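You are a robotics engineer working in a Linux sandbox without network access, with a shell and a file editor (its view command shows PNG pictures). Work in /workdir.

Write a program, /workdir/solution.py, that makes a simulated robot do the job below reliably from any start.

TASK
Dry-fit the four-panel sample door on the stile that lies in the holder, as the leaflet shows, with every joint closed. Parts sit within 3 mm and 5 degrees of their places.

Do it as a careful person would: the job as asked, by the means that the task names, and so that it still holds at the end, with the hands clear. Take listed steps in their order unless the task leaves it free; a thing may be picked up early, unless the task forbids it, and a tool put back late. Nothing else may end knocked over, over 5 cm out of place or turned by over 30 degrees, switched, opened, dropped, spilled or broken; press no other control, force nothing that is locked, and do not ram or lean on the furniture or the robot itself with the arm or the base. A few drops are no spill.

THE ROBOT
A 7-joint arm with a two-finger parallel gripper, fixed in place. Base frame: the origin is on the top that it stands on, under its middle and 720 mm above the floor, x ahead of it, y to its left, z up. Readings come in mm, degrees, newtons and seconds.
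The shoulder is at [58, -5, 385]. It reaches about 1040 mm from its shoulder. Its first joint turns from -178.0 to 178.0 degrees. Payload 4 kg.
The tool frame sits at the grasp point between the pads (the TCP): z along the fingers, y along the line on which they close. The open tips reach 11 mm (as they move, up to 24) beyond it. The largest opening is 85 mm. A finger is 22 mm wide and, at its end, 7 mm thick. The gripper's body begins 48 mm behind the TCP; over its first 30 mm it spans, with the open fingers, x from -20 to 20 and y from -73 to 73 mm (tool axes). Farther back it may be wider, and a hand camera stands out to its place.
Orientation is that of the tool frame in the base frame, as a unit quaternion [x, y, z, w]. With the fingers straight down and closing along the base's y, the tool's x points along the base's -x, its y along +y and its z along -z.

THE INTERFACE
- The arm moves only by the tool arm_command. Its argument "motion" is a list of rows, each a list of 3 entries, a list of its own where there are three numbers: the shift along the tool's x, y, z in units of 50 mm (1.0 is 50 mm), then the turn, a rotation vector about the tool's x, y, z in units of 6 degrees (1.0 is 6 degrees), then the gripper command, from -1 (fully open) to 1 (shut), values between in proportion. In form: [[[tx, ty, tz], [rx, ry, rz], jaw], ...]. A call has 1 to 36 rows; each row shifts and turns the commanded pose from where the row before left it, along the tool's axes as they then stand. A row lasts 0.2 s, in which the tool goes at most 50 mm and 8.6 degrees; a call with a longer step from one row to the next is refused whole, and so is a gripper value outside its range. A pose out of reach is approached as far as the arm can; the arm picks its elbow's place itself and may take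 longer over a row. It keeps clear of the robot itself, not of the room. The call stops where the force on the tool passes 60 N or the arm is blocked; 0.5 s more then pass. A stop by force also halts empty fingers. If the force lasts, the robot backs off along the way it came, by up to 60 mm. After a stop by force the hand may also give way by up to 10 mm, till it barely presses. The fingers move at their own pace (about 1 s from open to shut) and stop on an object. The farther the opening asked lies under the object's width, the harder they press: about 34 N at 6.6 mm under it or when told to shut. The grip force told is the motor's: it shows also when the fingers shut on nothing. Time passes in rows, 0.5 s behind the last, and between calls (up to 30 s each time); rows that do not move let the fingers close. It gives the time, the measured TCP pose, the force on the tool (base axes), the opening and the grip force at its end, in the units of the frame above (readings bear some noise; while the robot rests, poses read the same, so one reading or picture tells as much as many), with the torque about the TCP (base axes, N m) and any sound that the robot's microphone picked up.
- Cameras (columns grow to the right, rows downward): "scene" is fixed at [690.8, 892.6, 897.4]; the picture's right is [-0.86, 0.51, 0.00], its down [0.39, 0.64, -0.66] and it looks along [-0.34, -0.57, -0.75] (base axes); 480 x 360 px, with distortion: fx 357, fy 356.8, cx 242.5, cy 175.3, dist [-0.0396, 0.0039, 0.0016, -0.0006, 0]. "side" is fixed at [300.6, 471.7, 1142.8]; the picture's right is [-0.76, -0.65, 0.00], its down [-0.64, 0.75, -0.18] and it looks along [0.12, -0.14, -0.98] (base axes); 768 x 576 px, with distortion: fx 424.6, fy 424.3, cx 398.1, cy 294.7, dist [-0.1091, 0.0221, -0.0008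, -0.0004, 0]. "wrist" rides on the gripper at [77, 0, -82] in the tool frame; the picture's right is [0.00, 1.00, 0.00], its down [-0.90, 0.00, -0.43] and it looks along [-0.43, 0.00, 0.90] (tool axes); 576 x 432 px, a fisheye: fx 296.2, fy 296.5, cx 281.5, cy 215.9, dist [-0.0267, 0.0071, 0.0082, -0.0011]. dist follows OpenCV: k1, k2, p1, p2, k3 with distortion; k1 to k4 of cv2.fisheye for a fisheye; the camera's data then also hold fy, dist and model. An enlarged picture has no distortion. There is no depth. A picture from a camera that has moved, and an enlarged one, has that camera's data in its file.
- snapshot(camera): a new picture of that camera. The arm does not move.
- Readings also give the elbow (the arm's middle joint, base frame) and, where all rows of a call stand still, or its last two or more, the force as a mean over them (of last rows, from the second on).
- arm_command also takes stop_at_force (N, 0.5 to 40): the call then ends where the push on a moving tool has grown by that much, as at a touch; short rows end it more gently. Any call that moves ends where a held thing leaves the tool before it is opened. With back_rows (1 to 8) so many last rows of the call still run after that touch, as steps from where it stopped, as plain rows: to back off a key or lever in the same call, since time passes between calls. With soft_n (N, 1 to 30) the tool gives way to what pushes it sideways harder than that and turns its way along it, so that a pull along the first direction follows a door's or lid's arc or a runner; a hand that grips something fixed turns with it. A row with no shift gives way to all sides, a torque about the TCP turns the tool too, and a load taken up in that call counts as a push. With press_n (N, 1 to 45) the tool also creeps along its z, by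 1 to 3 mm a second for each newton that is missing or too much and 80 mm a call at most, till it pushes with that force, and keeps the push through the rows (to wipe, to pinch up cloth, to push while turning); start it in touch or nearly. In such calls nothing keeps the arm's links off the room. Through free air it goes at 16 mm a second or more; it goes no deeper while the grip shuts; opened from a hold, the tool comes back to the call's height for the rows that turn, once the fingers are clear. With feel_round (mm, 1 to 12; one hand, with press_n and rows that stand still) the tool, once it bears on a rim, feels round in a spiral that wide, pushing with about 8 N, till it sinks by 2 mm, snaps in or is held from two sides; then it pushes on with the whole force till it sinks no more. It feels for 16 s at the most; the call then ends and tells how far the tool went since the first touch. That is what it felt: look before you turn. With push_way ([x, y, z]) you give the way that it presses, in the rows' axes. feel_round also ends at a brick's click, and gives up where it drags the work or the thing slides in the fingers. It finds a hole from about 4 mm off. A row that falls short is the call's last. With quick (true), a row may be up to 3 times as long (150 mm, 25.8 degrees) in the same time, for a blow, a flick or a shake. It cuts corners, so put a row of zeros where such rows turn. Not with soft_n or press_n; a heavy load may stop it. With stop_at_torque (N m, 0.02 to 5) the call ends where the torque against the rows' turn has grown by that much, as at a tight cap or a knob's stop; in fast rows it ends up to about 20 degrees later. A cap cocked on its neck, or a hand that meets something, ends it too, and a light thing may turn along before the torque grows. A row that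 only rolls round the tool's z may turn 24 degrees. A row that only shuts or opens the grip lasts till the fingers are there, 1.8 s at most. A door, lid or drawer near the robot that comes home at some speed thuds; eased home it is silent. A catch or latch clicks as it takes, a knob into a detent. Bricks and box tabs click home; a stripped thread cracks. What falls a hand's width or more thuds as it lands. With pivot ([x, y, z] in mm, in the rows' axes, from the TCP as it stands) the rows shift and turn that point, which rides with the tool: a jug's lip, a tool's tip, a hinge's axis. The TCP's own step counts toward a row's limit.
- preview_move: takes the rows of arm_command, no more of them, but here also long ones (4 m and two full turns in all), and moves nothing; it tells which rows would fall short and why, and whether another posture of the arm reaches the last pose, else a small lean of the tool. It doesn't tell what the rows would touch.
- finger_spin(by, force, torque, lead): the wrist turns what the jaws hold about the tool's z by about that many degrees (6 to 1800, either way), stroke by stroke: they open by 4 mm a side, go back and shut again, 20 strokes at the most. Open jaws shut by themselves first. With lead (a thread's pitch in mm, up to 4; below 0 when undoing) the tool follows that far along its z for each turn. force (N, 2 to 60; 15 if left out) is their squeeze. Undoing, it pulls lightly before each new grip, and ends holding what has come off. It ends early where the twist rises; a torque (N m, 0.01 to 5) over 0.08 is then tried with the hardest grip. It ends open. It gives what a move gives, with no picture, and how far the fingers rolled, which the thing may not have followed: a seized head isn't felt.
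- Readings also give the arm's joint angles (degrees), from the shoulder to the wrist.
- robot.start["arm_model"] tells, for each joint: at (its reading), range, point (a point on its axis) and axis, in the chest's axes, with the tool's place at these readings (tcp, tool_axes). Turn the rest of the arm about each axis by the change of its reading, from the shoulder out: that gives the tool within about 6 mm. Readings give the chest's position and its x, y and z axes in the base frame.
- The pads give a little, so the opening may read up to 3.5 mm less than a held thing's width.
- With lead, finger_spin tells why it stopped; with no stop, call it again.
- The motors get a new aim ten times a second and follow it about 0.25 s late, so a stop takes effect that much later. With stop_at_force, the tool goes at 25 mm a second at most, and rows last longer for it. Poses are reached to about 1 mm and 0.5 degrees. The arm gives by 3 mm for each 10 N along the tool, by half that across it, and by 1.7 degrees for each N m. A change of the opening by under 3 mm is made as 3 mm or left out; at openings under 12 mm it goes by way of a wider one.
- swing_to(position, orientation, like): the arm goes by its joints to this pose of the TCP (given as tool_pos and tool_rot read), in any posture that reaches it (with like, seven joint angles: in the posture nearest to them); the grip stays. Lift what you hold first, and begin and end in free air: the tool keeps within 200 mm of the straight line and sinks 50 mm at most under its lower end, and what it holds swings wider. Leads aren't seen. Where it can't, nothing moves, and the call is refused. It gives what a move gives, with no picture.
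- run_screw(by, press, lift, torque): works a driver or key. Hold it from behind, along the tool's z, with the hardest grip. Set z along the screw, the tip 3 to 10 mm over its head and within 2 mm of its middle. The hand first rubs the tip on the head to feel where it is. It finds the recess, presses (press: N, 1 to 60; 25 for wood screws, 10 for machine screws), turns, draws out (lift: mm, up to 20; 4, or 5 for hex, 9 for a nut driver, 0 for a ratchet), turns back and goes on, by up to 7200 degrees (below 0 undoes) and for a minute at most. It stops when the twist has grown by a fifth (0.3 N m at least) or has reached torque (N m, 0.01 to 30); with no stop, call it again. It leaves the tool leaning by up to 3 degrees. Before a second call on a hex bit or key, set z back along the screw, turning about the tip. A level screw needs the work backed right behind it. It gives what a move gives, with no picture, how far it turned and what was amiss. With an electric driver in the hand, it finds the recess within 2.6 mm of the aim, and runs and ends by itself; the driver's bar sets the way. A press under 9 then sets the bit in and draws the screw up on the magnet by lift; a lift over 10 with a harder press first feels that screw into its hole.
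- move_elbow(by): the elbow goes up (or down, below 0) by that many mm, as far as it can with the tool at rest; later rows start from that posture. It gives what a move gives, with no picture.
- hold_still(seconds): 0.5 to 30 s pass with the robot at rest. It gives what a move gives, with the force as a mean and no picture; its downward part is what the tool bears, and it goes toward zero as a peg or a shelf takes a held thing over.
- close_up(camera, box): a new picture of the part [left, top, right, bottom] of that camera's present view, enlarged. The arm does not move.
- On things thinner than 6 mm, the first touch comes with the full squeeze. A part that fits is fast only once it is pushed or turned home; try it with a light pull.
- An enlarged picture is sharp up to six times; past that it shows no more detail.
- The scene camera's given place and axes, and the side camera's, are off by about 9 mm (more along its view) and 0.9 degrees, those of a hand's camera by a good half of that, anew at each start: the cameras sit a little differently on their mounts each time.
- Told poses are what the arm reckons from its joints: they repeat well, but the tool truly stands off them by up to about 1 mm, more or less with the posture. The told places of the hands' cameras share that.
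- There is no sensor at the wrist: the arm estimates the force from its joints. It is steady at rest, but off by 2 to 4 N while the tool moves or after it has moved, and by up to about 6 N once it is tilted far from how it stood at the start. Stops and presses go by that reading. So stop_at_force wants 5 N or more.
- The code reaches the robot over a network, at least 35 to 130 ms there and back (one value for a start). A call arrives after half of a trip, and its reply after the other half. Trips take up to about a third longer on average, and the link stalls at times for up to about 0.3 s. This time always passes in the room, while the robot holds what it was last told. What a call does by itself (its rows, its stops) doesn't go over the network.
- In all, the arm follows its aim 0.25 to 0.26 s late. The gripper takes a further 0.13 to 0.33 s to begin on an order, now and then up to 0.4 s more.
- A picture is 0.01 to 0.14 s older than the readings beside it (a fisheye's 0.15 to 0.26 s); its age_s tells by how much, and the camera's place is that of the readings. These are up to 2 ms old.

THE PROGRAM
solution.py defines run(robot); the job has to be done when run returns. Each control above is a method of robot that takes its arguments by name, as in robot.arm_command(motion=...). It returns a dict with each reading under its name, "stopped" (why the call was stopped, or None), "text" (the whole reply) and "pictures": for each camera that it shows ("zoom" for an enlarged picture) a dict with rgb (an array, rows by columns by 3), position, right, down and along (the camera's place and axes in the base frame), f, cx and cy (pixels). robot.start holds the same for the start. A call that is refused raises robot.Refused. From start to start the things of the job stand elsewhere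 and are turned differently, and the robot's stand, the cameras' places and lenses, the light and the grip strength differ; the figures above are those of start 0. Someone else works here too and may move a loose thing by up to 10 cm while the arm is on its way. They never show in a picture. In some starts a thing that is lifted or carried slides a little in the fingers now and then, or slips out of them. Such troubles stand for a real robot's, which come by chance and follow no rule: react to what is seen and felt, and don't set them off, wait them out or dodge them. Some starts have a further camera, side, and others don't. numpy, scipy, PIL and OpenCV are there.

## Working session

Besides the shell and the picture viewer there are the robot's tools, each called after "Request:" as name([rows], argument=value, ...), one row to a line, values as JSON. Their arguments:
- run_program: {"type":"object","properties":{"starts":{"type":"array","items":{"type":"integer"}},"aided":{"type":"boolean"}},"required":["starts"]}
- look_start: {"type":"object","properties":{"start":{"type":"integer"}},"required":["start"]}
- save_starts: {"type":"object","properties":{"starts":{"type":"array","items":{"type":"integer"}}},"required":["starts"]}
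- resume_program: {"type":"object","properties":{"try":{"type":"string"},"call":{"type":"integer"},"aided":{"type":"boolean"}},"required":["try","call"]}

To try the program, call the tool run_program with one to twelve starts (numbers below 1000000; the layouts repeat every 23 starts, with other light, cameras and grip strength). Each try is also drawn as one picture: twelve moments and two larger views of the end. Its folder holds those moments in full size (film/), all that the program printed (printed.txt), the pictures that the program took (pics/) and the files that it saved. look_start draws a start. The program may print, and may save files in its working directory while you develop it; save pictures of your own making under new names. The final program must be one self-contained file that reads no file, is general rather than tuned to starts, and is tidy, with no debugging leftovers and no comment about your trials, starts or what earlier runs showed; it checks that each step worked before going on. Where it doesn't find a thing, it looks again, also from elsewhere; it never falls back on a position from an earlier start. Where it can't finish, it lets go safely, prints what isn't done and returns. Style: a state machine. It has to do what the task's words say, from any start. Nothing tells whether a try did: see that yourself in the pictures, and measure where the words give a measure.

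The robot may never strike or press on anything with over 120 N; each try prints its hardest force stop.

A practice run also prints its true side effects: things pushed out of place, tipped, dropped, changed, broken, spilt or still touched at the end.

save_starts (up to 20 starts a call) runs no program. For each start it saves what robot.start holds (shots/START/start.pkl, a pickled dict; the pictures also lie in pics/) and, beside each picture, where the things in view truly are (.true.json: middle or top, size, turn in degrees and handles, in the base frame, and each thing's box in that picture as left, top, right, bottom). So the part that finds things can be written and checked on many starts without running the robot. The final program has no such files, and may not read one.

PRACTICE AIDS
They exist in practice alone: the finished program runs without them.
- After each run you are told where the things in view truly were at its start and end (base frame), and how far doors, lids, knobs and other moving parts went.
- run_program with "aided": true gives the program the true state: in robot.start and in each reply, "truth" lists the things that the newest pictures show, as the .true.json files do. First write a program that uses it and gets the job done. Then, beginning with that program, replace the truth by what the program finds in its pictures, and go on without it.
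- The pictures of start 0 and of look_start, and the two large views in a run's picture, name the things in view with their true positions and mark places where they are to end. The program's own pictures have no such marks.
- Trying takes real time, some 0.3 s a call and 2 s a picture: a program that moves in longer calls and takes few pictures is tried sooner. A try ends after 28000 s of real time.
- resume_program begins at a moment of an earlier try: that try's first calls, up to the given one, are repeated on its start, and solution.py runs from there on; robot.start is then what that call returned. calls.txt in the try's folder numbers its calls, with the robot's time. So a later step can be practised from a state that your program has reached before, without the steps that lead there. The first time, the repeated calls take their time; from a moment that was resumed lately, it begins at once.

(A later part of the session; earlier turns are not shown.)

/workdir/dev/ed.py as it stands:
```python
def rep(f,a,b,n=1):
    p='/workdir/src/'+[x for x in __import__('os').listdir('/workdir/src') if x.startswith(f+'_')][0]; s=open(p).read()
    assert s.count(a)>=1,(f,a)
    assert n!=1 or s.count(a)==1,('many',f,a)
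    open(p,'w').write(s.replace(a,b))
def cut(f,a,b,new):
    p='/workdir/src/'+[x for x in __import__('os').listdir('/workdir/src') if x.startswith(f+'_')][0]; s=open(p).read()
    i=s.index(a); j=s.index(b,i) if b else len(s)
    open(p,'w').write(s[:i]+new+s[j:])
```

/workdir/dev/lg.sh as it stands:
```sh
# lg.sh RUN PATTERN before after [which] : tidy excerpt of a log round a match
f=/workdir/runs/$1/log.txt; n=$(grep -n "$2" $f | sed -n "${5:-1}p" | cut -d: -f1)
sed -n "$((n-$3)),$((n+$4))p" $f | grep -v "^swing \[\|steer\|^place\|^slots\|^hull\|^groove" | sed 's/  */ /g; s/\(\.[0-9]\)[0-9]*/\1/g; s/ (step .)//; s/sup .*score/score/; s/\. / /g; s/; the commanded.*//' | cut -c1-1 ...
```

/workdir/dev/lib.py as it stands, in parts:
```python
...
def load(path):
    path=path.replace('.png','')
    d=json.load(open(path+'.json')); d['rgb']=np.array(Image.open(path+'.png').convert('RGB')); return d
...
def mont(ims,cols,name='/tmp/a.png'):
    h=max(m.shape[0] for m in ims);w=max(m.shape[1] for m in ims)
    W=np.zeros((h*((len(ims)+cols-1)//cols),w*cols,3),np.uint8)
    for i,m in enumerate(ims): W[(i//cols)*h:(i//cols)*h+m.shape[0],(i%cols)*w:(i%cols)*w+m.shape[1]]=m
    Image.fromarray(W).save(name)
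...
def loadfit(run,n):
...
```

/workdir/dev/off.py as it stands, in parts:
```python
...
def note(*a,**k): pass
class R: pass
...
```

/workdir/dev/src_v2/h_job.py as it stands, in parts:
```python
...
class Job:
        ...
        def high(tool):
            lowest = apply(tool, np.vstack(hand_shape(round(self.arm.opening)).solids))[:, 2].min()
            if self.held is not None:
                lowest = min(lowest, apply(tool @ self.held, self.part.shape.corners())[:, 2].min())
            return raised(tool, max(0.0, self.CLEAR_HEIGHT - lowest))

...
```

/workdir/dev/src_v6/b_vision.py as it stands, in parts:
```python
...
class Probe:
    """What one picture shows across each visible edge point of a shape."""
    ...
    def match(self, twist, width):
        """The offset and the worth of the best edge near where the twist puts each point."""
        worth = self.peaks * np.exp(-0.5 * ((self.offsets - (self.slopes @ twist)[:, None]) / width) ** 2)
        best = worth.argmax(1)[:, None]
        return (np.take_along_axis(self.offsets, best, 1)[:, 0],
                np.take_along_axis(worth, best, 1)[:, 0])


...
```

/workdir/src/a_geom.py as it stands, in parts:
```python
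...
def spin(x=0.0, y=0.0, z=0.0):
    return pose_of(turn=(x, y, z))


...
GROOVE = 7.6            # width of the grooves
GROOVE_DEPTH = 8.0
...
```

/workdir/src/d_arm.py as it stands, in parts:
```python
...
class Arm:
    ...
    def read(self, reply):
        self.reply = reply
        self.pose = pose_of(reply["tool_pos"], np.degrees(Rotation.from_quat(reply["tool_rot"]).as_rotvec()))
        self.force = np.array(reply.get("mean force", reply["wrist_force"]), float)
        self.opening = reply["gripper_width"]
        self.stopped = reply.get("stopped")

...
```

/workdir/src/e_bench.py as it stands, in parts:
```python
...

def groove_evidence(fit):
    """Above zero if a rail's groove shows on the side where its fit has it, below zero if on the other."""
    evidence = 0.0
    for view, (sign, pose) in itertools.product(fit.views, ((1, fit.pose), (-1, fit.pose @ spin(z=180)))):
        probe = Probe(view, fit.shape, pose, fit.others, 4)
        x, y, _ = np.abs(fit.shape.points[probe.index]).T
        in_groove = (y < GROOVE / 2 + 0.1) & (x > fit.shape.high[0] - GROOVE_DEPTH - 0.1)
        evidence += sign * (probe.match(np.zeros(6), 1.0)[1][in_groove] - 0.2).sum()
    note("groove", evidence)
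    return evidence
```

```bash
cd /workdir; sh dev/lg.sh 033_start23 "^found \[ *45[34]" 2 52 | grep -v "^ fit\|^== ENTER\|^== LOWER\|^== RELE\|^== CHOOSE" | cut -c1-120; grep "BLOCKED" runs/033_start23/log.txt | tail -27 | awk 'NR%4==0' | sed 's/  */ /g'; grep "^found" runs/033_start23/log.txt | tail -1
```

```text
fallen [(0.8, 1892), (0.6, 2954), (0.9, 1785), (0.7, 1883), (0.8, 1892), (0.6, 2627), (0.9, 1786), (0.7, 1883), (0.9, 19
found [454.1 296.1 13.3 -66.6 -67 70.8] 0.8 [0.9 0.9 0.8 0.8 0.8 0.9] #197
== APPROACH top stile 1194.5 [59.0, 16.2, -0.6, 105.0, 3.7, 59.6, 78.4]
plan 82.8 [ 15 -20 -0 42 -101 -101.] 2 40.0 open 64.0 aside 0 short 0.0 spot [ 357 -274 212 -69 -69 -69.] tilts 44.9 45.
== GRASP top stile 1223.5 [53.1, 67.5, 1.9, 49.7, 22.7, 100.7, -143.6]
opening 40.5 force [-0.3 1.6 1.3] off [ 0.4 -0.0 -0.6 0.2 -0.2 0.2 ]
 in hand [-0.2 1.4 -0.1 0.3 0.0 0.3]
== CARRY top stile 1237.2 [53.5, 78.2, 2.4, 47.4, 22.1, 92.8, -147.8]
elbow 91.8 [-93.6, 27.2, -19.5, 136.2, -81.9, 35.5, -27.1] None [-0.0 -0.0 0.4 -0.0 0.0 0.0]
== ALIGN top stile 1251.3 [-93.6, 27.2, -19.5, 136.2, -81.9, 35.5, -27.1]
 in hand [-0.1 1.6 -0.1 0.3 0.1 0.0]
seated at [ 0.4 -1.6 2.1 -0.3 -0.1 -0.0] [-0.4 2 0.5] stopped in row 4: the force on the tool changed by as much as was 
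== APPROACH top stile 1259.0 [-92.9, 19.3, -17.4, 133.6, -71.5, 40.7, -41.6]
plan 15.6 [ 12 -0 13 -0 -150 -0.] 1 26.0 open 42.0 aside 0 short 0 seat [265 270 212 0 0 90.] tilts 59.8 29.9
== GRASP top stile 1271.2 [-6.9, 6.4, -8.8, 120.1, 64.8, 74.6, 56.5]
opening 26.0 force [-0.2 1.4 0.4] off [-0.4 -0.6 0.3 0.3 -0.1 0.0]
 in hand [-0.2 0.4 0.0 0.3 0.3 -0.1]
== CARRY top stile 1288.4 [-3.2, 36.7, -5.6, 133.7, 82.5, 64.1, 10.7]
== ALIGN top stile 1297.2 [62.5, 33.9, -3.1, 94.1, 13.9, 79.8, -161.1]
 in hand [-0.2 -0.3 0.6 0.3 0.0 -0.1]
 in hand [-0.2 0.3 1.2 0.0 -0.0 -0.1]
BLOCKED at [-0.16 -1.45 24.91 0.03 0.05 -0.14] 24.3 [-0.54 -0.83 10.19]
BLOCKED at [ 0.14 0.92 24.93 -0. -0.03 0.03] 24.3 [-0.6 0.78 9.11]
BLOCKED at [ 0.17 -0.23 24.52 0.09 0.05 -0.01] 24.3 [-1.73 -0.14 6.38]
BLOCKED at [ 1.33 -0.03 24.51 0.04 -0.02 -0.18] 24.3 [ 0.46 -2.48 8.45]
BLOCKED at [ 0.38 -2.12 24.75 -0.14 -0.05 0.22] 24.3 [-0.54 0.64 8.4 ]
BLOCKED at [ 0.35 -0.44 25.1 0.17 0.04 0.04] 24.3 [-0.02 -0.33 9.42]
found [454.1 296.1  13.3 -66.6 -67.   70.8] 0.8699494949494949 [0.97 0.98 0.84 0.85 0.81 0.98] #197
```

```bash
cd /workdir; python3 - <<'E'
exec(open('/workdir/dev/lib.py').read())
d=loadfit('033_start23',197)
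ims=[cv2.resize(v.rgb.astype(np.uint8),(420,420)) for v in d['views']]
e=np.array(Image.open('runs/033_start23/film.png').convert('RGB'))[600:1000,690:1230]
mont(ims[:2]+[cv2.resize(e,(560,420))],3,'/tmp/a.png')
print(d['pose'].round(2))
E
grep "^fallen" runs/033_start23/log.txt | tail -1 | sed 's/np.float64//g'; grep -h "^fallen" runs/03[1-3]*/log.txt | grep "), .*), .*), .*), .*), .*), .*), " | grep -c .
```

```text
[[ -0.    -0.06  -1.   454.14]
 [  1.     0.    -0.   296.09]
 [  0.    -1.     0.06  13.28]
 [  0.     0.     0.     1.  ]]
fallen [(0.87, 1892), (0.65, 2954), (0.92, 1785), (0.77, 1883), (0.86, 1892), (0.61, 2627), (0.92, 1786), (0.77, 1883), (0.94, 1901), (0.61, 1863), (0.92, 1780), (0.41, 2973)]
78
```

View /tmp/a.png

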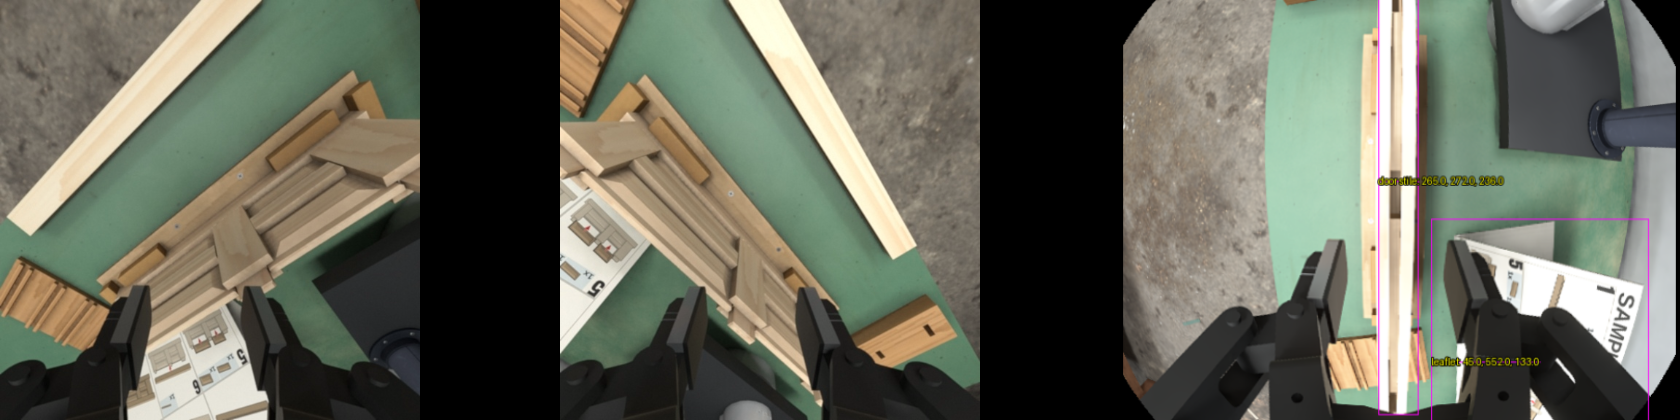

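```bash
cd /workdir; cat > /tmp/e1.py <<'E'
exec(open('/workdir/dev/ed.py').read())
cut('e','def groove_evidence(fit):',None,'''def groove_evidence(fit, across):
    """Above zero if a part's one groove shows on the side where its fit has it, below zero if on the other.

    across is the part's axis that runs from that side to the other.
    """
    evidence, turned = 0.0, fit.pose @ spin(*np.roll((0, 0, 180), across // 2))
    for view, (sign, pose) in itertools.product(fit.views, ((1, fit.pose), (-1, turned))):
        probe = Probe(view, fit.shape, pose, fit.others, 4)
        points = np.abs(fit.shape.points[probe.index])
        in_groove = (points[:, 1] < GROOVE / 2 + 0.1) & (points[:, across] > fit.shape.high[across] - GROOVE_DEPTH - 0.1)
        evidence += sign * (probe.match(np.zeros(6), 1.0)[1][in_groove] - 0.2).sum()
    note("groove", evidence)
    return evidence
''')
E
python3 /tmp/e1.py; cat > dev/t45.py <<'E'
exec(open('/workdir/dev/off.py').read())
for run in sys.argv[1:]:
    out=[]
    for l in open(f'/workdir/runs/{run}/log.txt'):
        if l.startswith('=='): state=l.split()[1]; first=True
        if l.startswith('INDUCE top'): out.append('DROP')
        if (l.startswith('   fit') or l.startswith('found')) and state in ('APPROACH','GRASP','ALIGN','HUNT') and len(out)<19:
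            n=int(l.split('#')[1]); raw=pickle.load(open(f'/workdir/runs/{run}/fit{n:03d}.pkl','rb'))
            if raw['shape']!='TOP_STILE' or not first: continue
            first=state=='GRASP'
            d=loadfit(run,n); f=R(); f.__dict__.update(d)
            out.append(state[:2]+'%d'%groove_evidence(f,2))
    print(run,' '.join(out))
E
python3 dev/t45.py 033_start23 033_start27 033_start34 032_start25 032_start28 032_start30 031_start29 031_start31 029_start25 029_start27 2>&1 | cut -c1-200
```

```text
033_start23 AP28 GR32 GR30 DROP HU-84 AP0 GR0 GR0 AL0 AP-9 GR-78 GR-76 AL-89 AL-91 AL-90 AL-88 AL-88 AL-90 AL-89
033_start27 AP27 GR29 GR28 DROP HU92 AP39 GR25 GR22 AL21
033_start34 AP27 GR22 GR18 AL15
032_start25 AP18 GR28 GR33 AL36 AP18 GR33 GR25 DROP HU15 AP22 GR37 GR27 AL27 AL27 HU11 HU-4 HU10 HU-5 HU24
032_start28 AP62 GR26 GR24 AL23
032_start30 AP72 GR27 GR22 DROP HU681 HU674 HU697 AP228 GR207 GR149 HU719 AP108 GR219 GR139 AL147 AP16 GR28 GR25 AL27
031_start29 AP16 GR31 GR22 DROP HU62 AP20 GR38 GR25 AL21
031_start31 HU110 AP33 GR25 GR21 AL21
029_start25 AP11 GR20 GR21 DROP HU19 AP3 GR0 GR0 AL0 AP0 HU783 AP259 GR212 GR156 AL142
029_start27 AP26 GR30 GR28 AL22 AP43 GR31 GR20 DROP AP39 GR29 GR22 AL21 AP39 GR30 GR21 AL19 AP37 GR31 GR20
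```

```bash
cd /workdir; ls; wc -l src/*.py; cat src/e_bench.py
```

```text
build.sh
dev
pics
runs
shots
solution.py
src
start0
   331 src/a_geom.py
   244 src/b_vision.py
   288 src/c_survey.py
   210 src/d_arm.py
   381 src/e_bench.py
   176 src/f_plan.py
    76 src/g_steer.py
   611 src/h_job.py
  2317 total


# ----------------------------------------------------------------------------
# The parts of the door and where things are on the bench
# ----------------------------------------------------------------------------

HALF_TURNS = [np.eye(4), spin(x=180), spin(z=180), spin(y=180)]
UPRIGHT, ON_END, ON_SIDE = np.eye(4), spin(y=90), spin(x=90)
cost_of = operator.attrgetter("cost")


@dataclasses.dataclass(eq=False)
class Grip:
    """The tool in a part's frame, and the part's axis and width between the fingers."""
    cost: float
    pose: np.ndarray
    axis: int
    width: float

    def holds(self, opening):
        return self.width - 4.5 < opening < self.width + 2.5

    def opening(self, extra=0.0):
        """An opening that leaves the fingers well clear of the part."""
        return min(self.width + (24 if self.width > 35 else 16) + extra, Arm.FULL_OPENING)


@dataclasses.dataclass(eq=False)
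class Place:
    """The seat, a slot or a spot: a level frame under a part, and the part's pose in that frame."""
    cost: float
    kind: str
    site: np.ndarray
    rest: np.ndarray

    @property
    def target(self):
        return self.site @ self.rest


class Part:
    """A piece of the door, with its seat in the frame of the stile in the holder."""

    def __init__(self, step, kind, size, shape, x, z):
        self.step, self.kind, self.size, self.shape = step, kind, size, shape
        self.name = f"{size} {kind} (step {step})"
        self.seat = shift(x, 0, z)
        self.tenoned = kind in ("rail", "stile")
        self.twins = HALF_TURNS[:1 if kind == "stile" else 2 if size in ("wide", "narrow") else 4]
        self.gates = self.find_gates()
        self.clear = self.gates[0] + (0 if self.tenoned else TENON)     # the height at which it clears the door
        self.pose = None        # in the base frame, while that is known
        self.held = None        # in the tool frame, while it is in the fingers
        self.astray = False     # it no longer stands as it was laid out
        self.fitted = False
        self.failures = []      # tool poses from which taking it did not work out

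    def find_gates(self):
        """The heights over its seat at which it has to find an opening."""
        if self.tenoned:
            return [TENON, TENON - GROOVE_DEPTH]
        shoulder = STILE_HEIGHT / 2 + RAIL - self.seat[2, 3] - self.shape.low[2]
        return [shoulder] + [shoulder - GROOVE_DEPTH] * (self.kind == "muntin")

    def change_places(self, other):
        """Let two pieces of the same shape stand for each other."""
        self.pose, self.astray, other.pose, other.astray = other.pose, other.astray, self.pose, self.astray

    def has_failed(self, tool):
        """Whether taking it from about this pose has gone wrong more than once."""
        twists = [between(tool, failure) for failure in self.failures]
        return sum(norm(twist[:3]) < 15 and norm(twist[3:]) < 12 for twist in twists) > 1

    def pose_in(self, fit):
        """Its pose by a fit; a rail with one groove is turned round if that shows on its other side."""
        one_sided = self.size in ("wide", "narrow")
        return fit.pose @ spin(z=180 * (one_sided and groove_evidence(fit) < -2))

    def resting(self, turn):
        """Its pose over a level frame on which it rests, turned so."""
        return raised(turn, -apply(turn, self.shape.corners())[:, 2].min())

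    def fitting_grips(self):
        """Ways to hold it while it goes into the door."""
        if self.kind == "rail":
            return [Grip((lean + 28) / 5, shift(z=RAIL / 2 - 12) @ hand_down(side, lean), 0, RAIL_WIDTH[self.size])
                    for lean in (-28, -18, -8, 4) for side in (-90, 90)] + self.any_grips()
        half, width = self.shape.high[0], 2 * self.shape.high[1]
        tips = self.shape.high[2] - {"panel": 32, "muntin": 21, "stile": 27}[self.kind]
        grips = []
        for lean, x in itertools.product((0, 10, 15, 20, 25, 30, -12), (0, 15, 24, 31, 38, 45)):
            if x <= (0 if self.kind == "stile" else half - 24):
                pose = shift(x, 0, tips) @ hand_down(0, lean) @ shift(z=-finger_reach(width))
                end_hidden = apply(pose, HAND_CAMERA)[0] < half + 8
                cost = abs(lean) / 8 + x / 20 + 3 * end_hidden
                grips += [Grip(cost, turn @ pose, 1, width) for turn in (UPRIGHT, spin(z=180))]
        return grips

    def sides(self):
        """(closing axis, depth axis, frame) for each side to take it from; frames have x along it and z outward."""
        units, long = np.eye(3), int(self.shape.high.argmax())
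        ends = (1, -1) if self.kind == "stile" else (1,)
        for axis, side, end in itertools.product({0, 1, 2} - {long}, (1, -1), ends):
            deep, frame = 3 - long - axis, np.eye(4)
            x, z = end * units[long], side * units[deep]
            frame[:3, :3] = np.column_stack([x, np.cross(z, x), z])
            yield axis, deep, frame

    def any_grips(self):
        """Ways to hold it across either of its narrow sides, from square over it to straight at its end."""
        half, grips = self.shape.high, []
        farthest = min(half.max() - 32, 48)
        for (axis, deep, frame), lean, along in itertools.product(self.sides(), (0, 15, 30, 45, 55, 62, 75, 90),
                                                                  (0, 0.5, 1)):
            over_bench = 2 + 11.5 * np.sin(np.radians(lean)) * (lean < 70) - half[deep]
            deepest = max(half[deep] - 32, over_bench)
            for shallow in (0, 7) if deepest + 13 <= half[deep] and self.kind != "panel" else (0,):
                grips += grips_at(frame @ shift(along * farthest, 0, deepest + shallow), lean, axis, 2 * half[axis],
                                  10 + 2 * abs(along - lean / 62) + shallow / 2)
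        return grips

    def slight_grips(self):
        """Ways to get some hold of it among other things: anywhere along it, by a mere edge or by a tenon."""
        half, grips = self.shape.high, []
        farthest = {"rail": RAIL / 2 - 8, "stile": 80}.get(self.kind, half.max() - 16)
        for axis, deep, frame in self.sides():
            by_rim = self.kind == "panel" and axis == 1
            holds = [(along, half[deep], TONGUE if by_rim else 2 * half[axis], depth)
                     for along in np.linspace(0, farthest, 5) for depth in ((9,) if by_rim else (9, 14, 22))]
            if self.kind == "rail":
                tongue = (half[0] - 9, TONGUE / 2)
                holds += [(RAIL / 2 + 13.5, tongue[deep], 2 * tongue[axis], depth) for depth in (10, 14, 20)]
            for (along, top, width, depth), lean in itertools.product(holds, (0, 20, -20, 40)):
                grips += grips_at(frame @ shift(along, 0, top - depth), lean, axis, width,
                                  28 + along / 20 + abs(lean) / 20 - depth / 3)
        return grips


def grips_at(tips, lean, axis, width, cost):
    """The two grips, with the camera on either side, that have the finger tips at this frame."""
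    return [Grip(cost, tips @ spin(y=lean) @ hand_down(camera) @ shift(z=-finger_reach(width)), axis, width)
            for camera in (0, 180)]


def door_parts():
    """The parts in the order of the leaflet's steps."""
    floor = STILE_HEIGHT / 2 - GROOVE_DEPTH
    core = MUNTIN_HEIGHT - 2 * GROOVE_DEPTH
    parts = [Part(2, "rail", name, RAILS[name], x, (STILE_HEIGHT + RAIL) / 2)
             for name, x in reversed(RAIL_PLACE.items())]
    for step, kind, shapes, z in ((3, "panel", PANELS, floor + PANEL_HEIGHT / 2),
                                  (4, "muntin", MUNTINS, floor + PANEL_HEIGHT + core / 2),
                                  (5, "panel", PANELS, floor + core + 1.5 * PANEL_HEIGHT)):
        parts += [Part(step, kind, bay, shapes[bay], x, z) for bay, x in BAY_PLACE.items()]
    return parts + [Part(6, "stile", "top", TOP_STILE, 0, STILE_HEIGHT + RAIL)]


class Bench:
    """What is known of the things on the bench."""

    ON_BENCH = (4, 4, 1.5, 0.2, 0.2, 2)

    def __init__(self):
        self.parts = door_parts()
        self.door = None
        self.calibrated = False
        self.fixtures = {ROBOT_PLATE: np.eye(4)}
        self.survey = None
        self.level = None       # the cells of the survey where a part could be put down

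    def things(self, *without):
        """Shapes and poses of all that is known, without some parts or shapes."""
        known = list(self.fixtures.items())
        if self.door is not None:
            known += [(STILE, self.door), (HOLDER, at_height(self.door, 0))]
        known += [(p.shape, p.pose) for p in self.parts if p.pose is not None and p not in without]
        return [(shape, pose) for shape, pose in known if shape not in without]

    def near(self, point, *without, within=260):
        return [(shape, pose) for shape, pose in self.things(*without)
                if shape.distance(apply(inverse(pose), [point]))[0] < within]

    def rails(self):
        return [part for part in self.parts if part.kind == "rail"]

    def loose(self):
        return [part for part in self.parts if not part.fitted]

    def laid_out(self, kind):
        return [part for part in self.loose() if part.kind == kind and not part.astray]

    def way_in(self, part):
        """Shapes and poses that fill the room which a part needs over its seat."""
        return [(part.shape, raised(self.door @ part.seat, up)) for up in np.arange(0, part.clear + 40, 20)]

    def in_the_way(self, part, things, within):
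        """The other loose parts that are within some distance of (shape, pose) things, the nearest first."""
        gaps = {other: clearance(other.shape, other.pose, things, within + 1) for other in self.loose()
                if other is not part and other.pose is not None}
        return sorted((other for other in gaps if gaps[other] < within), key=gaps.get)

    # -- finding things as they are laid out

    def find_door(self, views, middle):
        """Find the stile in the holder, and which way round it lies."""
        for _, holder in Survey(views, middle, 400).candidates(HOLDER_OUTLINE, 3):
            stile = raised(holder, STILE_TOP - STILE_HEIGHT / 2)
            fits = [Fit([view], STILE_IN_HOLDER, stile, (6, 6, 5, 0.5, 0.5, 1)) for view in views]
            fits = [Fit(fit.views, STILE, fit.pose, (1.5, 1.5, 1.5, 0.3, 0.3, 0.3), [(HOLDER, holder)]) for fit in fits]
            fits = [fit for fit in fits if fit.score > 0.85 and fit.count > 300]
            darker = sum(mortise_contrast(fit.views[0], fit.pose) for fit in fits)
            if abs(darker) > 20:
                x, y, _ = np.mean([fit.pose[:3, 3] for fit in fits], 0)
                self.door = shift(x, y, STILE_TOP - STILE_HEIGHT / 2) @ spin(z=yaw_of(holder) + 180 * (darker < 0))
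                return True
        return False

    def find_loose_parts(self, views):
        """Find the parts that stand in their racks or on the bench; those that don't show have no pose."""
        self.survey = survey = Survey(views, self.door[:3, 3], 700)
        survey.claim(HOLDER, at_height(self.door, 0))
        before = {part: part.pose for part in self.loose() if not part.astray}
        for part in before:
            part.pose = None
        for part in self.loose():
            if part.pose is not None:
                fit = Fit(views, part.shape, part.pose, np.repeat((2, 1), 3), self.near(part.pose[:3, 3], part))
                note("still there", part.name, round(fit.score, 2), fit.count)
                part.pose = None if fit.score < 0.55 and fit.count > 60 else part.pose
        self.fixtures[LEAFLET] = find_leaflet(survey)
        for kind, rack, outline, slots, floor in (("rail", BLOCK, BLOCK_OUTLINE, BLOCK_SLOTS, 34 - TENON),
                                                  ("panel", STAND, STAND_OUTLINE, STAND_SLOTS, SLOT_FLOOR)):
            places = [self.fixtures.pop(rack, None)] + [pose for _, pose in survey.candidates(outline, 3)]
            pose = self.best_place(rack, places, 0.55)
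            if pose is not None:
                self.fixtures[rack] = pose
                self.share_out(self.laid_out(kind), [pose @ shift(0, y, floor) for y in slots])
        flat = self.laid_out("stile") + self.laid_out("muntin")[::-1]
        for part in flat:
            outline = STILE_OUTLINE if part.kind == "stile" else MUNTIN_OUTLINE[part.size]
            places = [self.along_door(pose) @ part.resting(UPRIGHT) for _, pose in survey.candidates(outline, 12)
                      if survey.stands_free(part.shape, pose)]
            part.pose = self.best_place(part.shape, [before[part]] + places[:4], 0.75)
        self.level = survey.bare | survey.cover([(p.shape, p.pose) for p in flat if p.pose is not None], margin=4)

    def along_door(self, pose):
        """The pose, turned end for end if its x runs against that of the door."""
        return pose @ spin(z=180 * opposed(pose, self.door))

    def best_place(self, shape, places, least):
        fits = [Fit(self.survey.views, shape, pose, self.ON_BENCH, self.near(pose[:3, 3]))
                for pose in places if pose is not None]
        best = max(fits, key=lambda fit: fit.score + fit.support[:2].min(), default=None)
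        note("place", [(round(f.score, 2), f.support[:2].round(2)) for f in fits])
        if best is None or best.score < least:
            return None
        self.survey.claim(shape, best.pose)
        return best.pose

    def share_out(self, parts, slots):
        """Tell which of the parts stands in which slot of a rack."""
        if not parts:
            return
        fits = {shape: [Fit(self.survey.views, shape, raised(slot, shape.high[2]), (1.5, 1.5, 1, 0.7, 0.7, 0.7),
                            self.near(slot[:3, 3])) for slot in slots] for shape in {part.shape for part in parts}}
        scores = np.array([[(fit.score + fit.support[0]) / 2 for fit in fits[part.shape]] for part in parts])
        note("slots", scores.round(2).tolist())
        for i, j in zip(*linear_sum_assignment(-scores)):
            shape, pose = parts[i].shape, fits[parts[i].shape][j].pose
            if scores[i, j] > 0.68 and not self.in_the_way(parts[i], [(shape, pose)], -3):
                parts[i].pose = pose

    # -- finding a part that lies anyhow

    def guess_fallen(self, part, survey, count, close_ups=(), searched=()):
        """Poses of a part that would account for the wood that shows where none should."""
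        racks = [(shape, pose) for shape, pose in self.things() if shape in (HOLDER, BLOCK, STAND)]
        others = [(shape, pose) for shape, pose in self.things() if shape in (LEAFLET, ROBOT_PLATE)]
        parts = self.things(part, HOLDER, *self.fixtures)
        maps = wood_maps(survey, parts, racks, others + [(ROBOT_POSTS, np.eye(4))])
        hull = Hull(survey, maps, self.things(part) + [(COLUMN, shift(*place[:2])) for place in searched])
        return hull.search(part.shape, count, [Contours(view) for view in close_ups])

    def find_fallen(self, part, views, middle):
        """Find a part in close pictures of a place, trying it with each of its sides up."""
        guesses = views and self.guess_fallen(part, Survey(views + self.survey.views, middle, 450), 3, views)
        if not guesses:
            return
        long = np.eye(3)[part.shape.high.argmax()]
        rolls = {"panel": (0,), "muntin": (0, 90)}.get(part.kind, (0, 90, 180, 270)[:8 // max(len(part.twins), 2)])
        others = self.near(guesses[0][:3, 3], part)
        fits = [Fit(views, part.shape, guess @ spin(*(roll * long)), np.r_[4, 4, 4, 2.5 + 4 * long], others)
                for guess in guesses for roll in rolls]
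        note("fallen", [(round(f.score, 2), f.count) for f in fits])
        best = max(fits, key=lambda fit: (fit.score - 0.5) * fit.count)
        best = Fit(views, part.shape, best.pose, np.r_[2, 2, 2, 1 + long], others)
        if best.score > 0.65 and best.support[:3].min() > 0.57 and self.could_rest(part, best.pose):
            note("found", twist_of(best.pose).round(1), best.score, best.support.round(2), fit=best)
            part.pose, part.astray = self.along_door(best.pose) if part.kind == "stile" else part.pose_in(best), True

    def could_rest(self, part, pose):
        """Whether a part in this pose would be borne by something, and not be sunk into the bench or the door."""
        lowest = apply(pose, part.shape.points)[:, 2].min()
        door = self.things(*self.loose(), *self.fixtures)
        borne = min(lowest, clearance(part.shape, pose, self.things(part))) < 9
        return borne and min(lowest, clearance(part.shape, pose, door)) > -5

    # -- where a part can be put

    def seats(self, part):
        rest = part.resting(UPRIGHT)
        site = self.door @ part.seat @ inverse(rest)
        return [Place(0, "seat", site @ spin(z=yaw), rest) for yaw in (0, 180)[:1 + (len(part.twins) == 4)]]

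    def parking_places(self, part):
        """Slots and spots in which the part would rest safely."""
        in_slots, on_spots = {"rail": ((), (ON_SIDE, ON_END)),
                              "panel": ((UPRIGHT, ON_END), (ON_SIDE, UPRIGHT)),
                              "muntin": ((ON_END,), (UPRIGHT, ON_SIDE)),
                              "stile": ((), (UPRIGHT, ON_END, ON_SIDE))}[part.kind]
        places = [Place(0, "slot", self.fixtures[STAND] @ shift(0, y, SLOT_FLOOR), part.resting(turn))
                  for turn in in_slots for y in STAND_SLOTS if STAND in self.fixtures]
        places = [place for place in places if clearance(part.shape, place.target, self.things(part, STAND)) > 5]
        for turn in on_spots:
            rest = part.resting(turn)
            corner = np.abs(apply(turn, part.shape.high))
            tippy = 3 * corner[2] / corner.min()
            places += [Place(cost + tippy, "spot", site, rest) for cost, site in self.free_spots(corner)]
        return [Place(place.cost, place.kind, place.site, part.resting(place.rest @ turn))
                for place in sorted(places, key=cost_of) for turn in HALF_TURNS]

    def is_safe(self, pose):
        """Whether a thing with its middle here is well in from the edge of the bench."""
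        ring = pose[:3, 3] + [apply(spin(z=yaw), (90, 0, 0)) for yaw in range(0, 360, 45)]
        columns, rows = np.clip(self.survey.cells(ring), 0, len(self.level) - 1).T
        return self.survey.bench[rows, columns].all()

    def free_spots(self, corner):
        """(cost, level frame) of bare spots that hold a rectangle with this corner."""
        survey = self.survey
        taken = survey.cover([(p.shape, p.pose) for p in self.parts if p.pose is not None and p.held is None])
        room = survey.CELL * cv2.distanceTransform((self.level & ~taken).astype(np.uint8), cv2.DIST_L2, 5)
        middles = survey.grid[::4, ::4][room[::4, ::4] > 20]
        outline = np.array(list(itertools.product(*[np.linspace(-1, 1, 9)] * 2, [0]))) * np.abs(corner)
        spots = []
        for yaw in yaw_of(self.door) + np.arange(0, 180, 30):
            cells = np.clip(survey.cells(middles[:, None] + apply(spin(z=yaw), outline)[:, :2]), 0, len(room) - 1)
            margins = room[cells[..., 1], cells[..., 0]].min(1)
            costs = np.where(margins > 10, np.abs(norm(middles) - 450) / 60 + np.maximum(45 - margins, 0) / 8, np.inf)
            for _ in range(4):
                if costs.min(initial=np.inf) < np.inf:
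                    middle = middles[costs.argmin()]
                    spots.append((costs.min(), shift(*middle) @ spin(z=yaw)))
                    costs[norm(middles - middle) < 110] = np.inf
        return spots


def mortise_contrast(view, stile):
    """How much darker the groove is where only this way round would have mortises."""
    x = np.r_[np.linspace(-166, -152, 6), np.linspace(-28, -4, 10)]
    points = [apply(stile, np.column_stack([side * x, 0 * x, 0 * x + 12])) for side in (1, -1)]
    seen = view.sees(points[0], []) & view.sees(points[1], [])
    if not seen.any():
        return 0.0
    mortise, groove = (view.sample(view.project(p[seen]), 0.7).mean() for p in points)
    return float(groove - mortise)


def groove_evidence(fit, across):
    """Above zero if a part's one groove shows on the side where its fit has it, below zero if on the other.

    across is the part's axis that runs from that side to the other.
    """
    evidence, turned = 0.0, fit.pose @ spin(*np.roll((0, 0, 180), across // 2))
    for view, (sign, pose) in itertools.product(fit.views, ((1, fit.pose), (-1, turned))):
        probe = Probe(view, fit.shape, pose, fit.others, 4)
        points = np.abs(fit.shape.points[probe.index])
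        in_groove = (points[:, 1] < GROOVE / 2 + 0.1) & (points[:, across] > fit.shape.high[across] - GROOVE_DEPTH - 0.1)
        evidence += sign * (probe.match(np.zeros(6), 1.0)[1][in_groove] - 0.2).sum()
    note("groove", evidence)
    return evidence
```

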